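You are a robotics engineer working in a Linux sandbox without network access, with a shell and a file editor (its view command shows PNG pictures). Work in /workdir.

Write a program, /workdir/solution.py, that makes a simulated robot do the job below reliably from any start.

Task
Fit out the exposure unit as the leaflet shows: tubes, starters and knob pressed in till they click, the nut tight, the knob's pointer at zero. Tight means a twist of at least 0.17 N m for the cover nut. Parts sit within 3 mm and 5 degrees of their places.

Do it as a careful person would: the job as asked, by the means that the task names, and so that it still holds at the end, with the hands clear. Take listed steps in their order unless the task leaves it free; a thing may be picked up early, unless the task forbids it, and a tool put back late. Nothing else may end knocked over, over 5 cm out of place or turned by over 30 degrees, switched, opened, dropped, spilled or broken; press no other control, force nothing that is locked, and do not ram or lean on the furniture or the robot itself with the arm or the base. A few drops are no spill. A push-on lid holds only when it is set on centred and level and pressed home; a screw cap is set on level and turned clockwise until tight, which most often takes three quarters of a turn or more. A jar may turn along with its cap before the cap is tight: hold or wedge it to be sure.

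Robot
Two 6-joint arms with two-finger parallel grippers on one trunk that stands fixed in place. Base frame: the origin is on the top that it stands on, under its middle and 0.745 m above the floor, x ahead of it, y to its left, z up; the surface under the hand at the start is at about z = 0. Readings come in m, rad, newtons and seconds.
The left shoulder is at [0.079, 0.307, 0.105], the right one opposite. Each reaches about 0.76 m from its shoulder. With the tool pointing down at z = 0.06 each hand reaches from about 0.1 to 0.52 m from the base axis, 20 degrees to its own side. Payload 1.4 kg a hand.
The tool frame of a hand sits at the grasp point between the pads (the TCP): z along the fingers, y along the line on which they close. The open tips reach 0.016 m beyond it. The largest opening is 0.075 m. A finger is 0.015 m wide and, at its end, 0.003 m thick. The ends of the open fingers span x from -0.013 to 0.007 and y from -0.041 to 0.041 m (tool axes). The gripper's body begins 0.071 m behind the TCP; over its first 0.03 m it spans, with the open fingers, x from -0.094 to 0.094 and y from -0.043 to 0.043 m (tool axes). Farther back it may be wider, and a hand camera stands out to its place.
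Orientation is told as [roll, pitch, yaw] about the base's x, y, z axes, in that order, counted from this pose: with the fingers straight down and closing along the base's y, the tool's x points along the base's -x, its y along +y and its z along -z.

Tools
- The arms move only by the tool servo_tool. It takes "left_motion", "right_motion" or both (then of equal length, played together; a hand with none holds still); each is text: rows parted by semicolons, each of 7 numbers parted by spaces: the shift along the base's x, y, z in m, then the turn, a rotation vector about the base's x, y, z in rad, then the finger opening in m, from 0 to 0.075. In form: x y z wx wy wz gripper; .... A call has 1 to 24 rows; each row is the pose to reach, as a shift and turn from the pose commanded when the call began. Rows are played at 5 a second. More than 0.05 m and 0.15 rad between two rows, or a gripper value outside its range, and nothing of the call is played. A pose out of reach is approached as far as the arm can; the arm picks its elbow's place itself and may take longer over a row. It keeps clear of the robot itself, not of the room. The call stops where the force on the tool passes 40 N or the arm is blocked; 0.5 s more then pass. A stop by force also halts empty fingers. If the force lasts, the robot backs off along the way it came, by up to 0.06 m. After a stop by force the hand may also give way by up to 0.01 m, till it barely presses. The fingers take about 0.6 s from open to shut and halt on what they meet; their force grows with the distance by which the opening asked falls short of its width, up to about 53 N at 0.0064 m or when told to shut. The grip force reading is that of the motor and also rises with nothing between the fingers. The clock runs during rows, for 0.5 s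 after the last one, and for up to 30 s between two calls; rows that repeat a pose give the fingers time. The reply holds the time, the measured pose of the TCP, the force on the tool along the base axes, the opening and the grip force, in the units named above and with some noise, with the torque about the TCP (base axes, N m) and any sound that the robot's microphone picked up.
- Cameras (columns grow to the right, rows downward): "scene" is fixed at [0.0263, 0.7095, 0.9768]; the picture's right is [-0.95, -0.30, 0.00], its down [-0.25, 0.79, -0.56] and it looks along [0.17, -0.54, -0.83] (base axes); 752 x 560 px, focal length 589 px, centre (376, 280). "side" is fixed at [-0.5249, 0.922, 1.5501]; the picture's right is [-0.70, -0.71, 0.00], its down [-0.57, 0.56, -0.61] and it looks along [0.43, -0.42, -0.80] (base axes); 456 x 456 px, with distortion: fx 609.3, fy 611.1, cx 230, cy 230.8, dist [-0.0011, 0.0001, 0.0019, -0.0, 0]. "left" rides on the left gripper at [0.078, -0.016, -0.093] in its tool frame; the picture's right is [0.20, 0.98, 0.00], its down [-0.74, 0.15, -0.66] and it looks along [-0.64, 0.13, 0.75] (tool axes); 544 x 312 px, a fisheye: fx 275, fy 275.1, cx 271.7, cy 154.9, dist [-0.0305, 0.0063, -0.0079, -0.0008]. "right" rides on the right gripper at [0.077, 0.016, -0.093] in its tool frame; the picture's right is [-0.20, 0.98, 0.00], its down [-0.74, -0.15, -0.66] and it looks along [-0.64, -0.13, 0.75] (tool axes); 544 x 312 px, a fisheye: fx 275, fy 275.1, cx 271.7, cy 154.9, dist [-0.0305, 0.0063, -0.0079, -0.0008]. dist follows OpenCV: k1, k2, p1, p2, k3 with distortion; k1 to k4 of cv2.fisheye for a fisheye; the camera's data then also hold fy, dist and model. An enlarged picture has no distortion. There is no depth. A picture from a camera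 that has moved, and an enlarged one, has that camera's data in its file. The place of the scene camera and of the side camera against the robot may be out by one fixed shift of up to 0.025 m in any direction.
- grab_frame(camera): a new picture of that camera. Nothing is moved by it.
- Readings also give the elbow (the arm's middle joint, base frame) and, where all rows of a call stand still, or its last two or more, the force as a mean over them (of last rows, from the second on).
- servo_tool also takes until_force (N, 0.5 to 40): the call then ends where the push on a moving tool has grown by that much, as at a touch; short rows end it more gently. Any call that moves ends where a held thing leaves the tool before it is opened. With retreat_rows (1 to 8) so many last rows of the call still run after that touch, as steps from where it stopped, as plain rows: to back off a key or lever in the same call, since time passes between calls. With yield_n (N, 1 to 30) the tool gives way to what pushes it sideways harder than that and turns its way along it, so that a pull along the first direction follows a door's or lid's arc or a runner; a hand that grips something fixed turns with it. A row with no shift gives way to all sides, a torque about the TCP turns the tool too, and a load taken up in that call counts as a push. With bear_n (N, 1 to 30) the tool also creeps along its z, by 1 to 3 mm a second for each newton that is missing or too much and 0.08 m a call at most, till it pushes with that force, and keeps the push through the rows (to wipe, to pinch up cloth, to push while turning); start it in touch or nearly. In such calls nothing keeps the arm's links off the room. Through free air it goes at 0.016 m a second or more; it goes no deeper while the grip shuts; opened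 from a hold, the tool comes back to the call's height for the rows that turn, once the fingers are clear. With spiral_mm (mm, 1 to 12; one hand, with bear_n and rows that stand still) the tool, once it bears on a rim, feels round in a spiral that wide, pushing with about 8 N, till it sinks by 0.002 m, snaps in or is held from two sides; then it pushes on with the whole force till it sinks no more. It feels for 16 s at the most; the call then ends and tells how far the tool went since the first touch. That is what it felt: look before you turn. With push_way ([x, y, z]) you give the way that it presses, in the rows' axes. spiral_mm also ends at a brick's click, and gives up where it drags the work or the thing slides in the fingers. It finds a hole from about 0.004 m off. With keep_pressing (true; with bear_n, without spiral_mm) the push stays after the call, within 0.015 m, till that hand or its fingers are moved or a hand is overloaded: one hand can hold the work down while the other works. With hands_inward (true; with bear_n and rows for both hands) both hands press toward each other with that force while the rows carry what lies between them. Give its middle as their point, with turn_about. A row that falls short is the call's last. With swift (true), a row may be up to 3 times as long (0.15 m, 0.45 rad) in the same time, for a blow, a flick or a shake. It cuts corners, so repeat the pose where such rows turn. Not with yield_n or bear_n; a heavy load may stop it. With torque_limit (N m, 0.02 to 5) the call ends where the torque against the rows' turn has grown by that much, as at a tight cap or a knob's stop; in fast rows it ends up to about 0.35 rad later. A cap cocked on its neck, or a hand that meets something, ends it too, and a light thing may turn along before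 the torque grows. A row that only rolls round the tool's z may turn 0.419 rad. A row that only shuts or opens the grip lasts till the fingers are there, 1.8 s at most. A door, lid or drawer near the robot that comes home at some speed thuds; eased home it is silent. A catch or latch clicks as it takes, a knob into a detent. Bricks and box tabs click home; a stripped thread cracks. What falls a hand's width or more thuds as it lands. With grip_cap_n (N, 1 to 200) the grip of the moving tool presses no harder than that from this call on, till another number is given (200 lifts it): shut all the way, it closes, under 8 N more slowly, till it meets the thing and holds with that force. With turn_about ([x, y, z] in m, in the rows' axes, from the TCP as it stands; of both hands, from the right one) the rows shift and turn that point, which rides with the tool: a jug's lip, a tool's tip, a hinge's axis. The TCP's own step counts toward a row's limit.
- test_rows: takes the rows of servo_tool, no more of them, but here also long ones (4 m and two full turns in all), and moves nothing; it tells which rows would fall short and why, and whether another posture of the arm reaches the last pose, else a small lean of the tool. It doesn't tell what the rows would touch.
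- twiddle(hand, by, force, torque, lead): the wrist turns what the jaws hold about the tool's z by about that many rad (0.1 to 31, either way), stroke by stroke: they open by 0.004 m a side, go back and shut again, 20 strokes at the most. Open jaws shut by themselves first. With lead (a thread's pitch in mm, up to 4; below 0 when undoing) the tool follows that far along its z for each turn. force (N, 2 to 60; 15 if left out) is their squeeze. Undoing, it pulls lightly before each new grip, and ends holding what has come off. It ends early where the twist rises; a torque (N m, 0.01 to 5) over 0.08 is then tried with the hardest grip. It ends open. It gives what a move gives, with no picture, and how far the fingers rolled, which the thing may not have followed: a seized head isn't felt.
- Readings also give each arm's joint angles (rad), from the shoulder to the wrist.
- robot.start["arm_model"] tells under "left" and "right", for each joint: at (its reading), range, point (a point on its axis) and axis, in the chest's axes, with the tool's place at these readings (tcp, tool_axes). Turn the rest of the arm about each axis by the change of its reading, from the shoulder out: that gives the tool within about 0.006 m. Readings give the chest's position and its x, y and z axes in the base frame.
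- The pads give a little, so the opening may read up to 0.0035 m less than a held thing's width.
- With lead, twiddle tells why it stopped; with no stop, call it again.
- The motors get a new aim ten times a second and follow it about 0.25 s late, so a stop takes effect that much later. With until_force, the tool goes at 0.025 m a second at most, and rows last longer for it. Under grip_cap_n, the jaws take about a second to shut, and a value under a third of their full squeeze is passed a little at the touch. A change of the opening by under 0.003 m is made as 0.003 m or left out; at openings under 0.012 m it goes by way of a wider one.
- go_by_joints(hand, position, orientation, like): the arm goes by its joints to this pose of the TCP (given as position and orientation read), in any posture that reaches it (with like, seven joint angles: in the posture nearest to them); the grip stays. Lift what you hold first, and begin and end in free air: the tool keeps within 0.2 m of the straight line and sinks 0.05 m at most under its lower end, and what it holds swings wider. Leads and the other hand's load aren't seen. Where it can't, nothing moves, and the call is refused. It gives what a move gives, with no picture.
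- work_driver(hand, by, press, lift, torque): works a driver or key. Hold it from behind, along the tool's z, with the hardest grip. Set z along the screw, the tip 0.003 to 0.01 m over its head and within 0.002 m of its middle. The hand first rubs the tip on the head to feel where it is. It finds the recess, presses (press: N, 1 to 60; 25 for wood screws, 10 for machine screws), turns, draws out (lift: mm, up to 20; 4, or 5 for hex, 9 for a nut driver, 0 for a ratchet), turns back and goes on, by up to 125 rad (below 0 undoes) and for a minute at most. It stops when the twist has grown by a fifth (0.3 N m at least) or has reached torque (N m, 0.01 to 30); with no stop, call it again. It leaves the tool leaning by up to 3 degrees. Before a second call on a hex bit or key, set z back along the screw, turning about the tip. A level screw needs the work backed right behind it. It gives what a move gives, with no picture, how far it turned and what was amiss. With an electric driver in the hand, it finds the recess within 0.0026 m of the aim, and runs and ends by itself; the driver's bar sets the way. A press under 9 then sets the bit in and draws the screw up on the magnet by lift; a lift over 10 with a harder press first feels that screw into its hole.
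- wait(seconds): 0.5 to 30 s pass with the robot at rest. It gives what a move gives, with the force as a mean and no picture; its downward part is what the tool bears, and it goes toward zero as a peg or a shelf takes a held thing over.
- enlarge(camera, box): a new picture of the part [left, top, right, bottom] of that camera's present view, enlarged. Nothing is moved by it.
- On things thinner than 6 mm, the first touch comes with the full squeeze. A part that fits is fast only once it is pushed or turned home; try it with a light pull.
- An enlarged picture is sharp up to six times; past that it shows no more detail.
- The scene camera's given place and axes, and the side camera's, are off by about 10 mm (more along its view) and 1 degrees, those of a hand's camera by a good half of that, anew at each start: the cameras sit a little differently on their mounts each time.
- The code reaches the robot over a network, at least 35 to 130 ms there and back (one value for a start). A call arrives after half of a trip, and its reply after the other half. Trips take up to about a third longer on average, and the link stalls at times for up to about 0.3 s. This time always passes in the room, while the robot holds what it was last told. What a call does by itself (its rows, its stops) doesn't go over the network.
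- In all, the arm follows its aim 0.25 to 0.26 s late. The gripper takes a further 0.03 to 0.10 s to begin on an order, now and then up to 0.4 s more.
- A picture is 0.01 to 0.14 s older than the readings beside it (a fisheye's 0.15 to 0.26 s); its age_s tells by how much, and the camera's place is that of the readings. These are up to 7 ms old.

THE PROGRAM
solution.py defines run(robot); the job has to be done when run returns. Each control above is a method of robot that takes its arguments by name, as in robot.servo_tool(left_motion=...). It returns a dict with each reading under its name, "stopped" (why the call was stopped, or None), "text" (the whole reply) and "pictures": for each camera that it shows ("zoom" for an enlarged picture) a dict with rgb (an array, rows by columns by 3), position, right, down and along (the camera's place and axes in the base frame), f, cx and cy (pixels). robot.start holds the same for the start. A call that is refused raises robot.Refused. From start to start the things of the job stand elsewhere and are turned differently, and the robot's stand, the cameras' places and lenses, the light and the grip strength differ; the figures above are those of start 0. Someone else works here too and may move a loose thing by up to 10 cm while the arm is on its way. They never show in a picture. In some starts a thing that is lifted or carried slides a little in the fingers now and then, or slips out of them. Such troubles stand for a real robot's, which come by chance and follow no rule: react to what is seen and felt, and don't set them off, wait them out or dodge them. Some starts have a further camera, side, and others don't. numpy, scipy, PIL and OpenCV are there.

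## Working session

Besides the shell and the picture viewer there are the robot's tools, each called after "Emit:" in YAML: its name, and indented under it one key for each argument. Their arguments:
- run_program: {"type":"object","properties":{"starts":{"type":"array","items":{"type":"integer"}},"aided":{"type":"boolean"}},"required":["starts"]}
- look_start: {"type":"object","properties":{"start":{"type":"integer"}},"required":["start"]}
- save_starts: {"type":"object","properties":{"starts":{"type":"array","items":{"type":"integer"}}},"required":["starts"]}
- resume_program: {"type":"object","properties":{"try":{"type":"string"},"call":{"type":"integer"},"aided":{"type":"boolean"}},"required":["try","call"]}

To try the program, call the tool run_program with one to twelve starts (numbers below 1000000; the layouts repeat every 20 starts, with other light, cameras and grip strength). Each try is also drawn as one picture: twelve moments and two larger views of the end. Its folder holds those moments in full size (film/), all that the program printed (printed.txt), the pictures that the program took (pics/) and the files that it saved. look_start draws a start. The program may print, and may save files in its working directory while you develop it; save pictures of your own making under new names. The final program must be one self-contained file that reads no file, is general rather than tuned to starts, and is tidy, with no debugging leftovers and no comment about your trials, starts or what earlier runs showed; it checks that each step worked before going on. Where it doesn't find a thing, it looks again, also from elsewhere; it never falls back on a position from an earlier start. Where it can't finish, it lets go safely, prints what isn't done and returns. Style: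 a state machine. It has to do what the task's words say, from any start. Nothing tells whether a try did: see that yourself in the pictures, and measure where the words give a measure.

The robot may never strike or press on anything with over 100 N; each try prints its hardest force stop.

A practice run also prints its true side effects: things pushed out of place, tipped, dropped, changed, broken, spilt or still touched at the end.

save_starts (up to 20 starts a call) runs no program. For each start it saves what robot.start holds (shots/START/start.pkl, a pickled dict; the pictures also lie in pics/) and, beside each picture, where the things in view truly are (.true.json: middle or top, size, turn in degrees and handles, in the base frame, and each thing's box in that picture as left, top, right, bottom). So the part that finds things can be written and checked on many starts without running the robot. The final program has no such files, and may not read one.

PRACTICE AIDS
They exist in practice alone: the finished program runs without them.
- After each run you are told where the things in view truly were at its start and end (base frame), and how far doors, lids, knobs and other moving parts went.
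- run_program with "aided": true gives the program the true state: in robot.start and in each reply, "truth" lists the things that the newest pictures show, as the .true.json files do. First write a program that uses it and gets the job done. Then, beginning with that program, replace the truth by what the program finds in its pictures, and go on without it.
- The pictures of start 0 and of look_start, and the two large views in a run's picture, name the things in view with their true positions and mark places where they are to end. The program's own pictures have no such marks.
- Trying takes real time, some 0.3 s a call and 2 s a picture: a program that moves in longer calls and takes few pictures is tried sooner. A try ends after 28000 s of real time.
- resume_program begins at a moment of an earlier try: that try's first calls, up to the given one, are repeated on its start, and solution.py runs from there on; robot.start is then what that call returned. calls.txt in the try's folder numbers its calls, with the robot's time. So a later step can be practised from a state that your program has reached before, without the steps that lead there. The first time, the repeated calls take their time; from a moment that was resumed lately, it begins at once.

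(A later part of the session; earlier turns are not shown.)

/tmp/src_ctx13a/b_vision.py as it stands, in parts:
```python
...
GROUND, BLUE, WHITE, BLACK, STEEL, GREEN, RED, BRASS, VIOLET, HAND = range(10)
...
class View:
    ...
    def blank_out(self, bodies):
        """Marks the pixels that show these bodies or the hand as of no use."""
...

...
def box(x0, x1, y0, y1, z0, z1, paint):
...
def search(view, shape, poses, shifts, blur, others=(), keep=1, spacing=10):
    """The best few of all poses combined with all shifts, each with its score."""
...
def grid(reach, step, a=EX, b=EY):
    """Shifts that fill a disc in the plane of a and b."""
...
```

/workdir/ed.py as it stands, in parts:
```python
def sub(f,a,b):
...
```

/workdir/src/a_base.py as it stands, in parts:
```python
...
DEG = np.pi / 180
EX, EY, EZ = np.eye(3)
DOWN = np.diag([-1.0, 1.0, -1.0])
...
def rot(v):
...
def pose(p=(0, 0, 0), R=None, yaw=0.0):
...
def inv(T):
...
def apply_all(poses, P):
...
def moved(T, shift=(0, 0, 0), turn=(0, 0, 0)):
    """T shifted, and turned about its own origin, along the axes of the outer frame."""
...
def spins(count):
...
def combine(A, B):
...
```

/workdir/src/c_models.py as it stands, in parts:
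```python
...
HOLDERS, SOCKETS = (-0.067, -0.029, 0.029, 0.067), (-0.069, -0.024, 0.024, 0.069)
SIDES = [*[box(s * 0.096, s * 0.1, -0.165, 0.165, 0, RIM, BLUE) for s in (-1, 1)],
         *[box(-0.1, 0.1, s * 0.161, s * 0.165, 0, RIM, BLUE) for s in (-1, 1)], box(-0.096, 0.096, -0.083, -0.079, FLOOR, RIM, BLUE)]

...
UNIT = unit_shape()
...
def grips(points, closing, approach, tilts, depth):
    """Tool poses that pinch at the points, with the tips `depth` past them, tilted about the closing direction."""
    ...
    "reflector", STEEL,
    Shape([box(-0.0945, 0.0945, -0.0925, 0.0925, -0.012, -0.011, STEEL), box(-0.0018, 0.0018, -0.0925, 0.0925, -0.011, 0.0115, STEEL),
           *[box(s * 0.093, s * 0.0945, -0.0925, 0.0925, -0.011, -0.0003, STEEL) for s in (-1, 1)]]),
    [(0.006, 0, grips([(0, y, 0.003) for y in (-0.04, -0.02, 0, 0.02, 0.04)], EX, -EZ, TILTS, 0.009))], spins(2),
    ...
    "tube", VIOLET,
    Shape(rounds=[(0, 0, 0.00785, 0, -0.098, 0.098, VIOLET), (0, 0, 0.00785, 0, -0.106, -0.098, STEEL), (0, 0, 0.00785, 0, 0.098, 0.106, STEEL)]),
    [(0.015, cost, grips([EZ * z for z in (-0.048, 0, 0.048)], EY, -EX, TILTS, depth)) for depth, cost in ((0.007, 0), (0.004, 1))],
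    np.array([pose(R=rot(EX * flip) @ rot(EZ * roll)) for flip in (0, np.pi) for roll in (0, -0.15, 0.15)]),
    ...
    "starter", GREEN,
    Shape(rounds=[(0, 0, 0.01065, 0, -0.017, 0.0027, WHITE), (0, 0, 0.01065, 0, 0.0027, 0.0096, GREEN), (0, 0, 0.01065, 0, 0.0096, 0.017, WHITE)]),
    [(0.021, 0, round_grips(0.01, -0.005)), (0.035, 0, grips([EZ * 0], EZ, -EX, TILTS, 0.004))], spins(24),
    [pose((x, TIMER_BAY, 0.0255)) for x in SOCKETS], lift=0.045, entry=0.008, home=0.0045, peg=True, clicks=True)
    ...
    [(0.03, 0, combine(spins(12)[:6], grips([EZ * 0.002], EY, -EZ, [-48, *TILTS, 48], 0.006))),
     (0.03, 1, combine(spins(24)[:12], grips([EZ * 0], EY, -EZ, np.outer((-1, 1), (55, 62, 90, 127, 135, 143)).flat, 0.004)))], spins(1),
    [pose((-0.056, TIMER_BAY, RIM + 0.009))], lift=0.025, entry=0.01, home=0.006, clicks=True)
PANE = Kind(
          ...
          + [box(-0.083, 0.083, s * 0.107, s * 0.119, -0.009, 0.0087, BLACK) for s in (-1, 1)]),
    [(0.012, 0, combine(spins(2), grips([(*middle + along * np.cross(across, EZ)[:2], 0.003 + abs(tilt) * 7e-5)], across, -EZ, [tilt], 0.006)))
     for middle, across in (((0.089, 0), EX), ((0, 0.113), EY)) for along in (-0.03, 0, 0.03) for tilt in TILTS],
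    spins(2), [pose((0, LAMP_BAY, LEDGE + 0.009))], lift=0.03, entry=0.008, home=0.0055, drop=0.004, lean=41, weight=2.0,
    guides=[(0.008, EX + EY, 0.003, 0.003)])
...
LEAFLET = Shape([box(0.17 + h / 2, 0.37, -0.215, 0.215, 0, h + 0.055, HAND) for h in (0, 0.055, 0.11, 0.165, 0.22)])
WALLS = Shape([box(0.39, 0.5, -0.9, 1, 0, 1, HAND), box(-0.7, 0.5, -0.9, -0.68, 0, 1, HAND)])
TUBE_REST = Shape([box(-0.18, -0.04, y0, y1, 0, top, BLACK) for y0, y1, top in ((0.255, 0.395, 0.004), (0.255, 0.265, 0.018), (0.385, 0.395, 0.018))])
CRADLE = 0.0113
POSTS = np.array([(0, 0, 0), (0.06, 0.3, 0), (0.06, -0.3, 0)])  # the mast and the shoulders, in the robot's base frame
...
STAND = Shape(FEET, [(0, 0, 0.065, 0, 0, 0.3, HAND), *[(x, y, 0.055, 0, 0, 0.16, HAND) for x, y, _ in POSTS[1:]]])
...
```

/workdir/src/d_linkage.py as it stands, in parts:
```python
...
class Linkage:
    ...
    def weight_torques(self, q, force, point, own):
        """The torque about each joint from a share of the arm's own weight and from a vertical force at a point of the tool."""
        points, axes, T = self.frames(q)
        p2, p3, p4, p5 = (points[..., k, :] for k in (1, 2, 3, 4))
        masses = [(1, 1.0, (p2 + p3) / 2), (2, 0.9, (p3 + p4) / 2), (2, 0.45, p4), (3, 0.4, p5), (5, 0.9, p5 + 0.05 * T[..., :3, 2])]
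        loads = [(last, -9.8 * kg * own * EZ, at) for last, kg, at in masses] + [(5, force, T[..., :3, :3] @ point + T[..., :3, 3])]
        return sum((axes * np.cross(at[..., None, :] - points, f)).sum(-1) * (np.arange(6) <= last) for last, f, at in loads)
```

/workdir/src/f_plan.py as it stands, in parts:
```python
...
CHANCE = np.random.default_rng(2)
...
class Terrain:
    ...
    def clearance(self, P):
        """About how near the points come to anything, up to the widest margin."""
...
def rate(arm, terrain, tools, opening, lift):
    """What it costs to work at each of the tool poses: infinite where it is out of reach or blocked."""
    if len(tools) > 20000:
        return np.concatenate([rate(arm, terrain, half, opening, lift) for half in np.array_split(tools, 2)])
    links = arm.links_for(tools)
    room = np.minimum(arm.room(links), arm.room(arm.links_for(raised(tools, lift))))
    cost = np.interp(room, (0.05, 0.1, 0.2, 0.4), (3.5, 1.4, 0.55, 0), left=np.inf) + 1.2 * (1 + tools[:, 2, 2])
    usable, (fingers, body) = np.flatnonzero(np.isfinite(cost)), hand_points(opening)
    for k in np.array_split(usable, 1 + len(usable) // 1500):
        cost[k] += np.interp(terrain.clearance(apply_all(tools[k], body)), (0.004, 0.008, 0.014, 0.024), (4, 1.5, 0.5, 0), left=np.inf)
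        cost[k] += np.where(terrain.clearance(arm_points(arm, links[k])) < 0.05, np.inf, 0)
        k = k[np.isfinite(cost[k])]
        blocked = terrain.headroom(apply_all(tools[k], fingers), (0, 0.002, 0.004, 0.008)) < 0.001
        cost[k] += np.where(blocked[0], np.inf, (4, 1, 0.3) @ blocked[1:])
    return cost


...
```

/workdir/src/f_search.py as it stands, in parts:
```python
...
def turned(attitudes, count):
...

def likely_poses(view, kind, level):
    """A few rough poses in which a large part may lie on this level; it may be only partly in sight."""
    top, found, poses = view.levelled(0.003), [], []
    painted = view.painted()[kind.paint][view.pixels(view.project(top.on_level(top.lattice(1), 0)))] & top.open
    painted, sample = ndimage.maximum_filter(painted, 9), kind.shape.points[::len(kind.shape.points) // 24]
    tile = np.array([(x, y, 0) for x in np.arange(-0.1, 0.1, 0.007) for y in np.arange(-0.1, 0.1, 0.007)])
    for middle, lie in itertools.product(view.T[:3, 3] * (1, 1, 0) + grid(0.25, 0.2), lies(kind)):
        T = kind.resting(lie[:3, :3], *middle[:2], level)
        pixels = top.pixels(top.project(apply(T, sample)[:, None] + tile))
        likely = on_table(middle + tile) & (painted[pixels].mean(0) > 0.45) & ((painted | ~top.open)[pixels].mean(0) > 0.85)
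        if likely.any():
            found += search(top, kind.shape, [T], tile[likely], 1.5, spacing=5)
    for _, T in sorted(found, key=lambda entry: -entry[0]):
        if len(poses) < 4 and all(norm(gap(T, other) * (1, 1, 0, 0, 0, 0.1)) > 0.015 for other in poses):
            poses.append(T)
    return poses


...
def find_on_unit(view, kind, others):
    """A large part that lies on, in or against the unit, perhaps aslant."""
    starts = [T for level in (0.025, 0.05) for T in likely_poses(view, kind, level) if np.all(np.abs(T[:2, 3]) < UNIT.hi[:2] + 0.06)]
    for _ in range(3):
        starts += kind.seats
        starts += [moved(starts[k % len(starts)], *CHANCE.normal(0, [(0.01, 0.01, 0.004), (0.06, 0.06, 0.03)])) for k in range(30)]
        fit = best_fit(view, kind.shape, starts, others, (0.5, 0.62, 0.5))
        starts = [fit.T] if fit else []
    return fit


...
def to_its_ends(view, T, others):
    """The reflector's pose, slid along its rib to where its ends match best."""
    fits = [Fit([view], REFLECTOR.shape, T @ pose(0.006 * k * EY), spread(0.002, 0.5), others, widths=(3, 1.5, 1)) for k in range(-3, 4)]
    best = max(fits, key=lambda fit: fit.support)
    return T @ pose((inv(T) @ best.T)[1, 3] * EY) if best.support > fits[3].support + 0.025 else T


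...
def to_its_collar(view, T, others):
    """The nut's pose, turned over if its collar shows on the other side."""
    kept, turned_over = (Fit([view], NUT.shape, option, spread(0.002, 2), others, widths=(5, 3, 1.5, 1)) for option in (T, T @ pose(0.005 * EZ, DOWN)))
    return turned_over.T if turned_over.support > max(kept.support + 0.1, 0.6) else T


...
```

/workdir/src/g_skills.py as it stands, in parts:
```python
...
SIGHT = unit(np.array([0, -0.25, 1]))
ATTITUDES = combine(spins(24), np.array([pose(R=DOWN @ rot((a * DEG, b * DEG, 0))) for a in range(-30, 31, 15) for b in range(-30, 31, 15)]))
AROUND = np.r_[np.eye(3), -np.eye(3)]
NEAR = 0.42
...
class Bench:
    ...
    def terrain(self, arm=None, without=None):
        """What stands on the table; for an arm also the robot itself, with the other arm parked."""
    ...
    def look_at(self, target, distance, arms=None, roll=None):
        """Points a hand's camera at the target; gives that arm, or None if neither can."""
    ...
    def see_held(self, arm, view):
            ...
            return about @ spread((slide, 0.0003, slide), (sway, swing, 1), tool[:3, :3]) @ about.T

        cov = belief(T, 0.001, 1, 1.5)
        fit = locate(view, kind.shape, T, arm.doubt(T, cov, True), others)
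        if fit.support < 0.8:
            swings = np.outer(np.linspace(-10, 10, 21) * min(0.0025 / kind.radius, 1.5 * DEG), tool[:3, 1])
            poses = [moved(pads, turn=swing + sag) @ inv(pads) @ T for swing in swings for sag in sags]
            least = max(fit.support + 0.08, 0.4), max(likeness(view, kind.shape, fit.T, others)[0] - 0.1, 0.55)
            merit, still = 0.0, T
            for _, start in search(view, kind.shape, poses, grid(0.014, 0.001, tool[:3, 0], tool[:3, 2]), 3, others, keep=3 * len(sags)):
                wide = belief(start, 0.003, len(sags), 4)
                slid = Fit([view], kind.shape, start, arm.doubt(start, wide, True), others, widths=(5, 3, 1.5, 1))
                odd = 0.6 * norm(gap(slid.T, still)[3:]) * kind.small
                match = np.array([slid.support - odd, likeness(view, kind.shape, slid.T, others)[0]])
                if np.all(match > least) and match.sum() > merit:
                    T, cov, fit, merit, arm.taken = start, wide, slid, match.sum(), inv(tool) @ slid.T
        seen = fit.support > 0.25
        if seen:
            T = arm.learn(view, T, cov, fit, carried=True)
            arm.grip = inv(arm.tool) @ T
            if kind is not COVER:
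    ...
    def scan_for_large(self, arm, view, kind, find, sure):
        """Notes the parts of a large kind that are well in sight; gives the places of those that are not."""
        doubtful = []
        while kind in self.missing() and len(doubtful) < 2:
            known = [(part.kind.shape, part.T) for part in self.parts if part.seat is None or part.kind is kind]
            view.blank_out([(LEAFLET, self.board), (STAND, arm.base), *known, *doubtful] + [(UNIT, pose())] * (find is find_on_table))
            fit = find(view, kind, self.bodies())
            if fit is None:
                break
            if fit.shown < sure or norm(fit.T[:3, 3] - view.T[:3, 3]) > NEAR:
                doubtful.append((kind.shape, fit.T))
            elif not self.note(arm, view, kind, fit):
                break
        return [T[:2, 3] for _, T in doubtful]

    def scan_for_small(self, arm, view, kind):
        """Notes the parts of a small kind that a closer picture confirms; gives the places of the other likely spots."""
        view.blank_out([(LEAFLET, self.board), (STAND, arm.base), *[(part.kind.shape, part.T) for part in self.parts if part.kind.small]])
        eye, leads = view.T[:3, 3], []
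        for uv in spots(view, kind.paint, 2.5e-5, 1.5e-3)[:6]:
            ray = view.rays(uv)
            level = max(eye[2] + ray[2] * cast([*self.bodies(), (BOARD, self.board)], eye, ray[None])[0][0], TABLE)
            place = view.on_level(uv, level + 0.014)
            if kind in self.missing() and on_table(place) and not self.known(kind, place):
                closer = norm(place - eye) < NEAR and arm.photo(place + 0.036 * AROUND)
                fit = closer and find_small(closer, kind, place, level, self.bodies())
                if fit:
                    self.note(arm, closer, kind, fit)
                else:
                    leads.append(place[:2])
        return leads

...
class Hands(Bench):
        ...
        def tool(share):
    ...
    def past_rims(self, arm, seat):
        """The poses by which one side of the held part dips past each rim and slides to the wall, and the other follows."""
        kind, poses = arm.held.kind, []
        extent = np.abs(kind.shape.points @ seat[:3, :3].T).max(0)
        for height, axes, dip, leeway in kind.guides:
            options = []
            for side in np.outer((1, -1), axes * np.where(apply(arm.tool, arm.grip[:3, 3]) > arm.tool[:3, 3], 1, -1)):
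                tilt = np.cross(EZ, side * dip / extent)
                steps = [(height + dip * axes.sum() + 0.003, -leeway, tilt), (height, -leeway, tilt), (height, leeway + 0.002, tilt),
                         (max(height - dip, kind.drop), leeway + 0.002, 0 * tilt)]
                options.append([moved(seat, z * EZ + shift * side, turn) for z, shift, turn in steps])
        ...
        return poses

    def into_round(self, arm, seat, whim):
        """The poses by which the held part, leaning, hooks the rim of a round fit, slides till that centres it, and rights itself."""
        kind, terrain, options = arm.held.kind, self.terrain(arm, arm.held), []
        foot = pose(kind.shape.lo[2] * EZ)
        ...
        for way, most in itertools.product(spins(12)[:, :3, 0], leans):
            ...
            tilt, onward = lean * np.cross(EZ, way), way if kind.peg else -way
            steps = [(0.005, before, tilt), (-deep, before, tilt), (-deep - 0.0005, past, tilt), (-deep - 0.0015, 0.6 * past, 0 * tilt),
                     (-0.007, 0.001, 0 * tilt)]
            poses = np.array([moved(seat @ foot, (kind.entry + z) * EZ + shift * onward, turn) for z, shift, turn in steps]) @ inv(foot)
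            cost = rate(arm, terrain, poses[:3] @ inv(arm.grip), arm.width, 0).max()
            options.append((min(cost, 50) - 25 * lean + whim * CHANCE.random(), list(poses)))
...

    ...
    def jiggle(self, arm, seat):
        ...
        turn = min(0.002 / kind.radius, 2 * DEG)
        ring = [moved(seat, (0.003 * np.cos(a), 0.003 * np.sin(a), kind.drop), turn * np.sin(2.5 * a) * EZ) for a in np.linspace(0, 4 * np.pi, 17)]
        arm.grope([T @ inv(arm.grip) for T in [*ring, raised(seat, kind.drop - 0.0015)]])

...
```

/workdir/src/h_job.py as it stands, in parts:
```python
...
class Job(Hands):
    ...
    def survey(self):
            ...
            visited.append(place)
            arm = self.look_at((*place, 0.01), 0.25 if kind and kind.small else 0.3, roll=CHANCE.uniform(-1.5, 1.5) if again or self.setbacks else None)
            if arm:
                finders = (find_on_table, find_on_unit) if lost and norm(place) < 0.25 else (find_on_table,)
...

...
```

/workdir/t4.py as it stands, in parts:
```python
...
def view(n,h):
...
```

```bash
cd /workdir && cat > e_tmp.py <<'EOF'
from ed import *
sub('c_models.py','''for s in (-1, 1)], box(-0.096, 0.096, -0.083''','''for s in (-1, 1)],
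         box(-0.096, 0.096, -0.083''')
sub('c_models.py','''-0.011, STEEL), box(-0.0018''','''-0.011, STEEL),
           box(-0.0018''')
sub('c_models.py','''0.098, VIOLET), (0, 0, 0.00785''','''0.098, VIOLET),
                  (0, 0, 0.00785''')
sub('c_models.py','''0.0096, GREEN), (0, 0, 0.01065''','''0.0096, GREEN),
                  (0, 0, 0.01065''')
sub('c_models.py','''0.004)))], spins(1),
    [pose((-0.056''','''0.004)))],
    spins(1), [pose((-0.056''')
sub('c_models.py','''    [(0.012, 0, combine(spins(2), grips([(*middle + along * np.cross(across, EZ)[:2], 0.003 + abs(tilt) * 7e-5)], across, -EZ, [tilt], 0.006)))
''','''    [(0.012, 0, combine(spins(2), grips([(*middle + along * np.cross(across, EZ)[:2], 0.003 + abs(tilt) * 7e-5)],
                                        across, -EZ, [tilt], 0.006)))
''')
sub('c_models.py','''top, BLACK) for y0, y1, top in''','''top, BLACK)
                   for y0, y1, top in''')
sub('d_linkage.py','''(3, 0.4, p5), (5, 0.9''','''(3, 0.4, p5),
                  (5, 0.9''')
sub('f_plan.py','''        cost[k] += np.interp(terrain.clearance(apply_all(tools[k], body)), (0.004''','''        clear = terrain.clearance(apply_all(tools[k], body))
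        cost[k] += np.interp(clear, (0.004''')
sub('f_search.py','''likely_poses(view, kind, level) if np.all(np.abs''','''likely_poses(view, kind, level)
              if np.all(np.abs''')
sub('f_search.py','''widths=(3, 1.5, 1)) for k in range(-3, 4)]''','''widths=(3, 1.5, 1))
            for k in range(-3, 4)]''')
sub('f_search.py','''widths=(5, 3, 1.5, 1)) for option in (T, T @''','''widths=(5, 3, 1.5, 1))
                         for option in (T, T @''')
sub('g_skills.py','''ATTITUDES = combine(spins(24), np.array([pose(R=DOWN @ rot((a * DEG, b * DEG, 0))) for a in range(-30, 31, 15) for b in range(-30, 31, 15)]))
''','''ATTITUDES = turned([DOWN @ rot((a * DEG, b * DEG, 0)) for a in range(-30, 31, 15) for b in range(-30, 31, 15)], 24)
''')
sub('g_skills.py','''            merit, still = 0.0, T
            for _, start in search(view, kind.shape, poses, grid(0.014, 0.001, tool[:3, 0], tool[:3, 2]), 3, others, keep=3 * len(sags)):
''','''            merit, still, slides = 0.0, T, grid(0.014, 0.001, tool[:3, 0], tool[:3, 2])
            for _, start in search(view, kind.shape, poses, slides, 3, others, keep=3 * len(sags)):
''')
sub('g_skills.py','''            view.blank_out([(LEAFLET, self.board), (STAND, arm.base), *known, *doubtful] + [(UNIT, pose())] * (find is find_on_table))
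''','''            known += [(UNIT, pose())] * (find is find_on_table)
            view.blank_out([(LEAFLET, self.board), (STAND, arm.base), *known, *doubtful])
''')
sub('g_skills.py','''        view.blank_out([(LEAFLET, self.board), (STAND, arm.base), *[(part.kind.shape, part.T) for part in self.parts if part.kind.small]])
''','''        known = [(part.kind.shape, part.T) for part in self.parts if part.kind.small]
        view.blank_out([(LEAFLET, self.board), (STAND, arm.base), *known])
''')
sub('g_skills.py','''(height, -leeway, tilt), (height, leeway + 0.002, tilt),
                         (max(''','''(height, -leeway, tilt),
                         (height, leeway + 0.002, tilt), (max(''')
sub('g_skills.py','''"""The poses by which the held part, leaning, hooks the rim of a round fit, slides till that centres it, and rights itself."""''',
'''"""The poses by which the held part, leaning, hooks the rim of a round fit, slides till that centres it, and
        rights itself."""''')
sub('g_skills.py','''(-deep - 0.0005, past, tilt), (-deep - 0.0015, 0.6 * past, 0 * tilt),
                     (-0.007''','''(-deep - 0.0005, past, tilt),
                     (-deep - 0.0015, 0.6 * past, 0 * tilt), (-0.007''')
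sub('g_skills.py','''            poses = np.array([moved(seat @ foot, (kind.entry + z) * EZ + shift * onward, turn) for z, shift, turn in steps]) @ inv(foot)
''','''            feet = [moved(seat @ foot, (kind.entry + z) * EZ + shift * onward, turn) for z, shift, turn in steps]
            poses = np.array(feet) @ inv(foot)
''')
sub('g_skills.py','''np.sin(2.5 * a) * EZ) for a in np.linspace''','''np.sin(2.5 * a) * EZ)
                for a in np.linspace''')
sub('h_job.py','''            arm = self.look_at((*place, 0.01), 0.25 if kind and kind.small else 0.3, roll=CHANCE.uniform(-1.5, 1.5) if again or self.setbacks else None)
''','''            roll = CHANCE.uniform(-1.5, 1.5) if again or self.setbacks else None
            arm = self.look_at((*place, 0.01), 0.25 if kind and kind.small else 0.3, roll=roll)
''')
EOF
python3 e_tmp.py; awk 'length>132 {print FILENAME":"FNR": "$0}' src/[a-z]_*.py; ./build.sh /dev/null && python3 tr.py 0 2>&1 | tail -8 | cut -c1-200; rm -rf /tmp/src_ctx14a; cp -r src /tmp/src_ctx14a
```

```text
2302 solution.py
 0 | ref R12/3/14 | tub L19/3/8 L10/2/8 L10/2/8 L12/3/8 | sta R11/3/24R13/2/7 R13/2/4 R6/1/24R18/3/30R13/2/8 R14/3/24R13/3/7 | tim R12/3/8 | nut R11/2/14 | kno R15/2/15 | pan L17/4/14
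```

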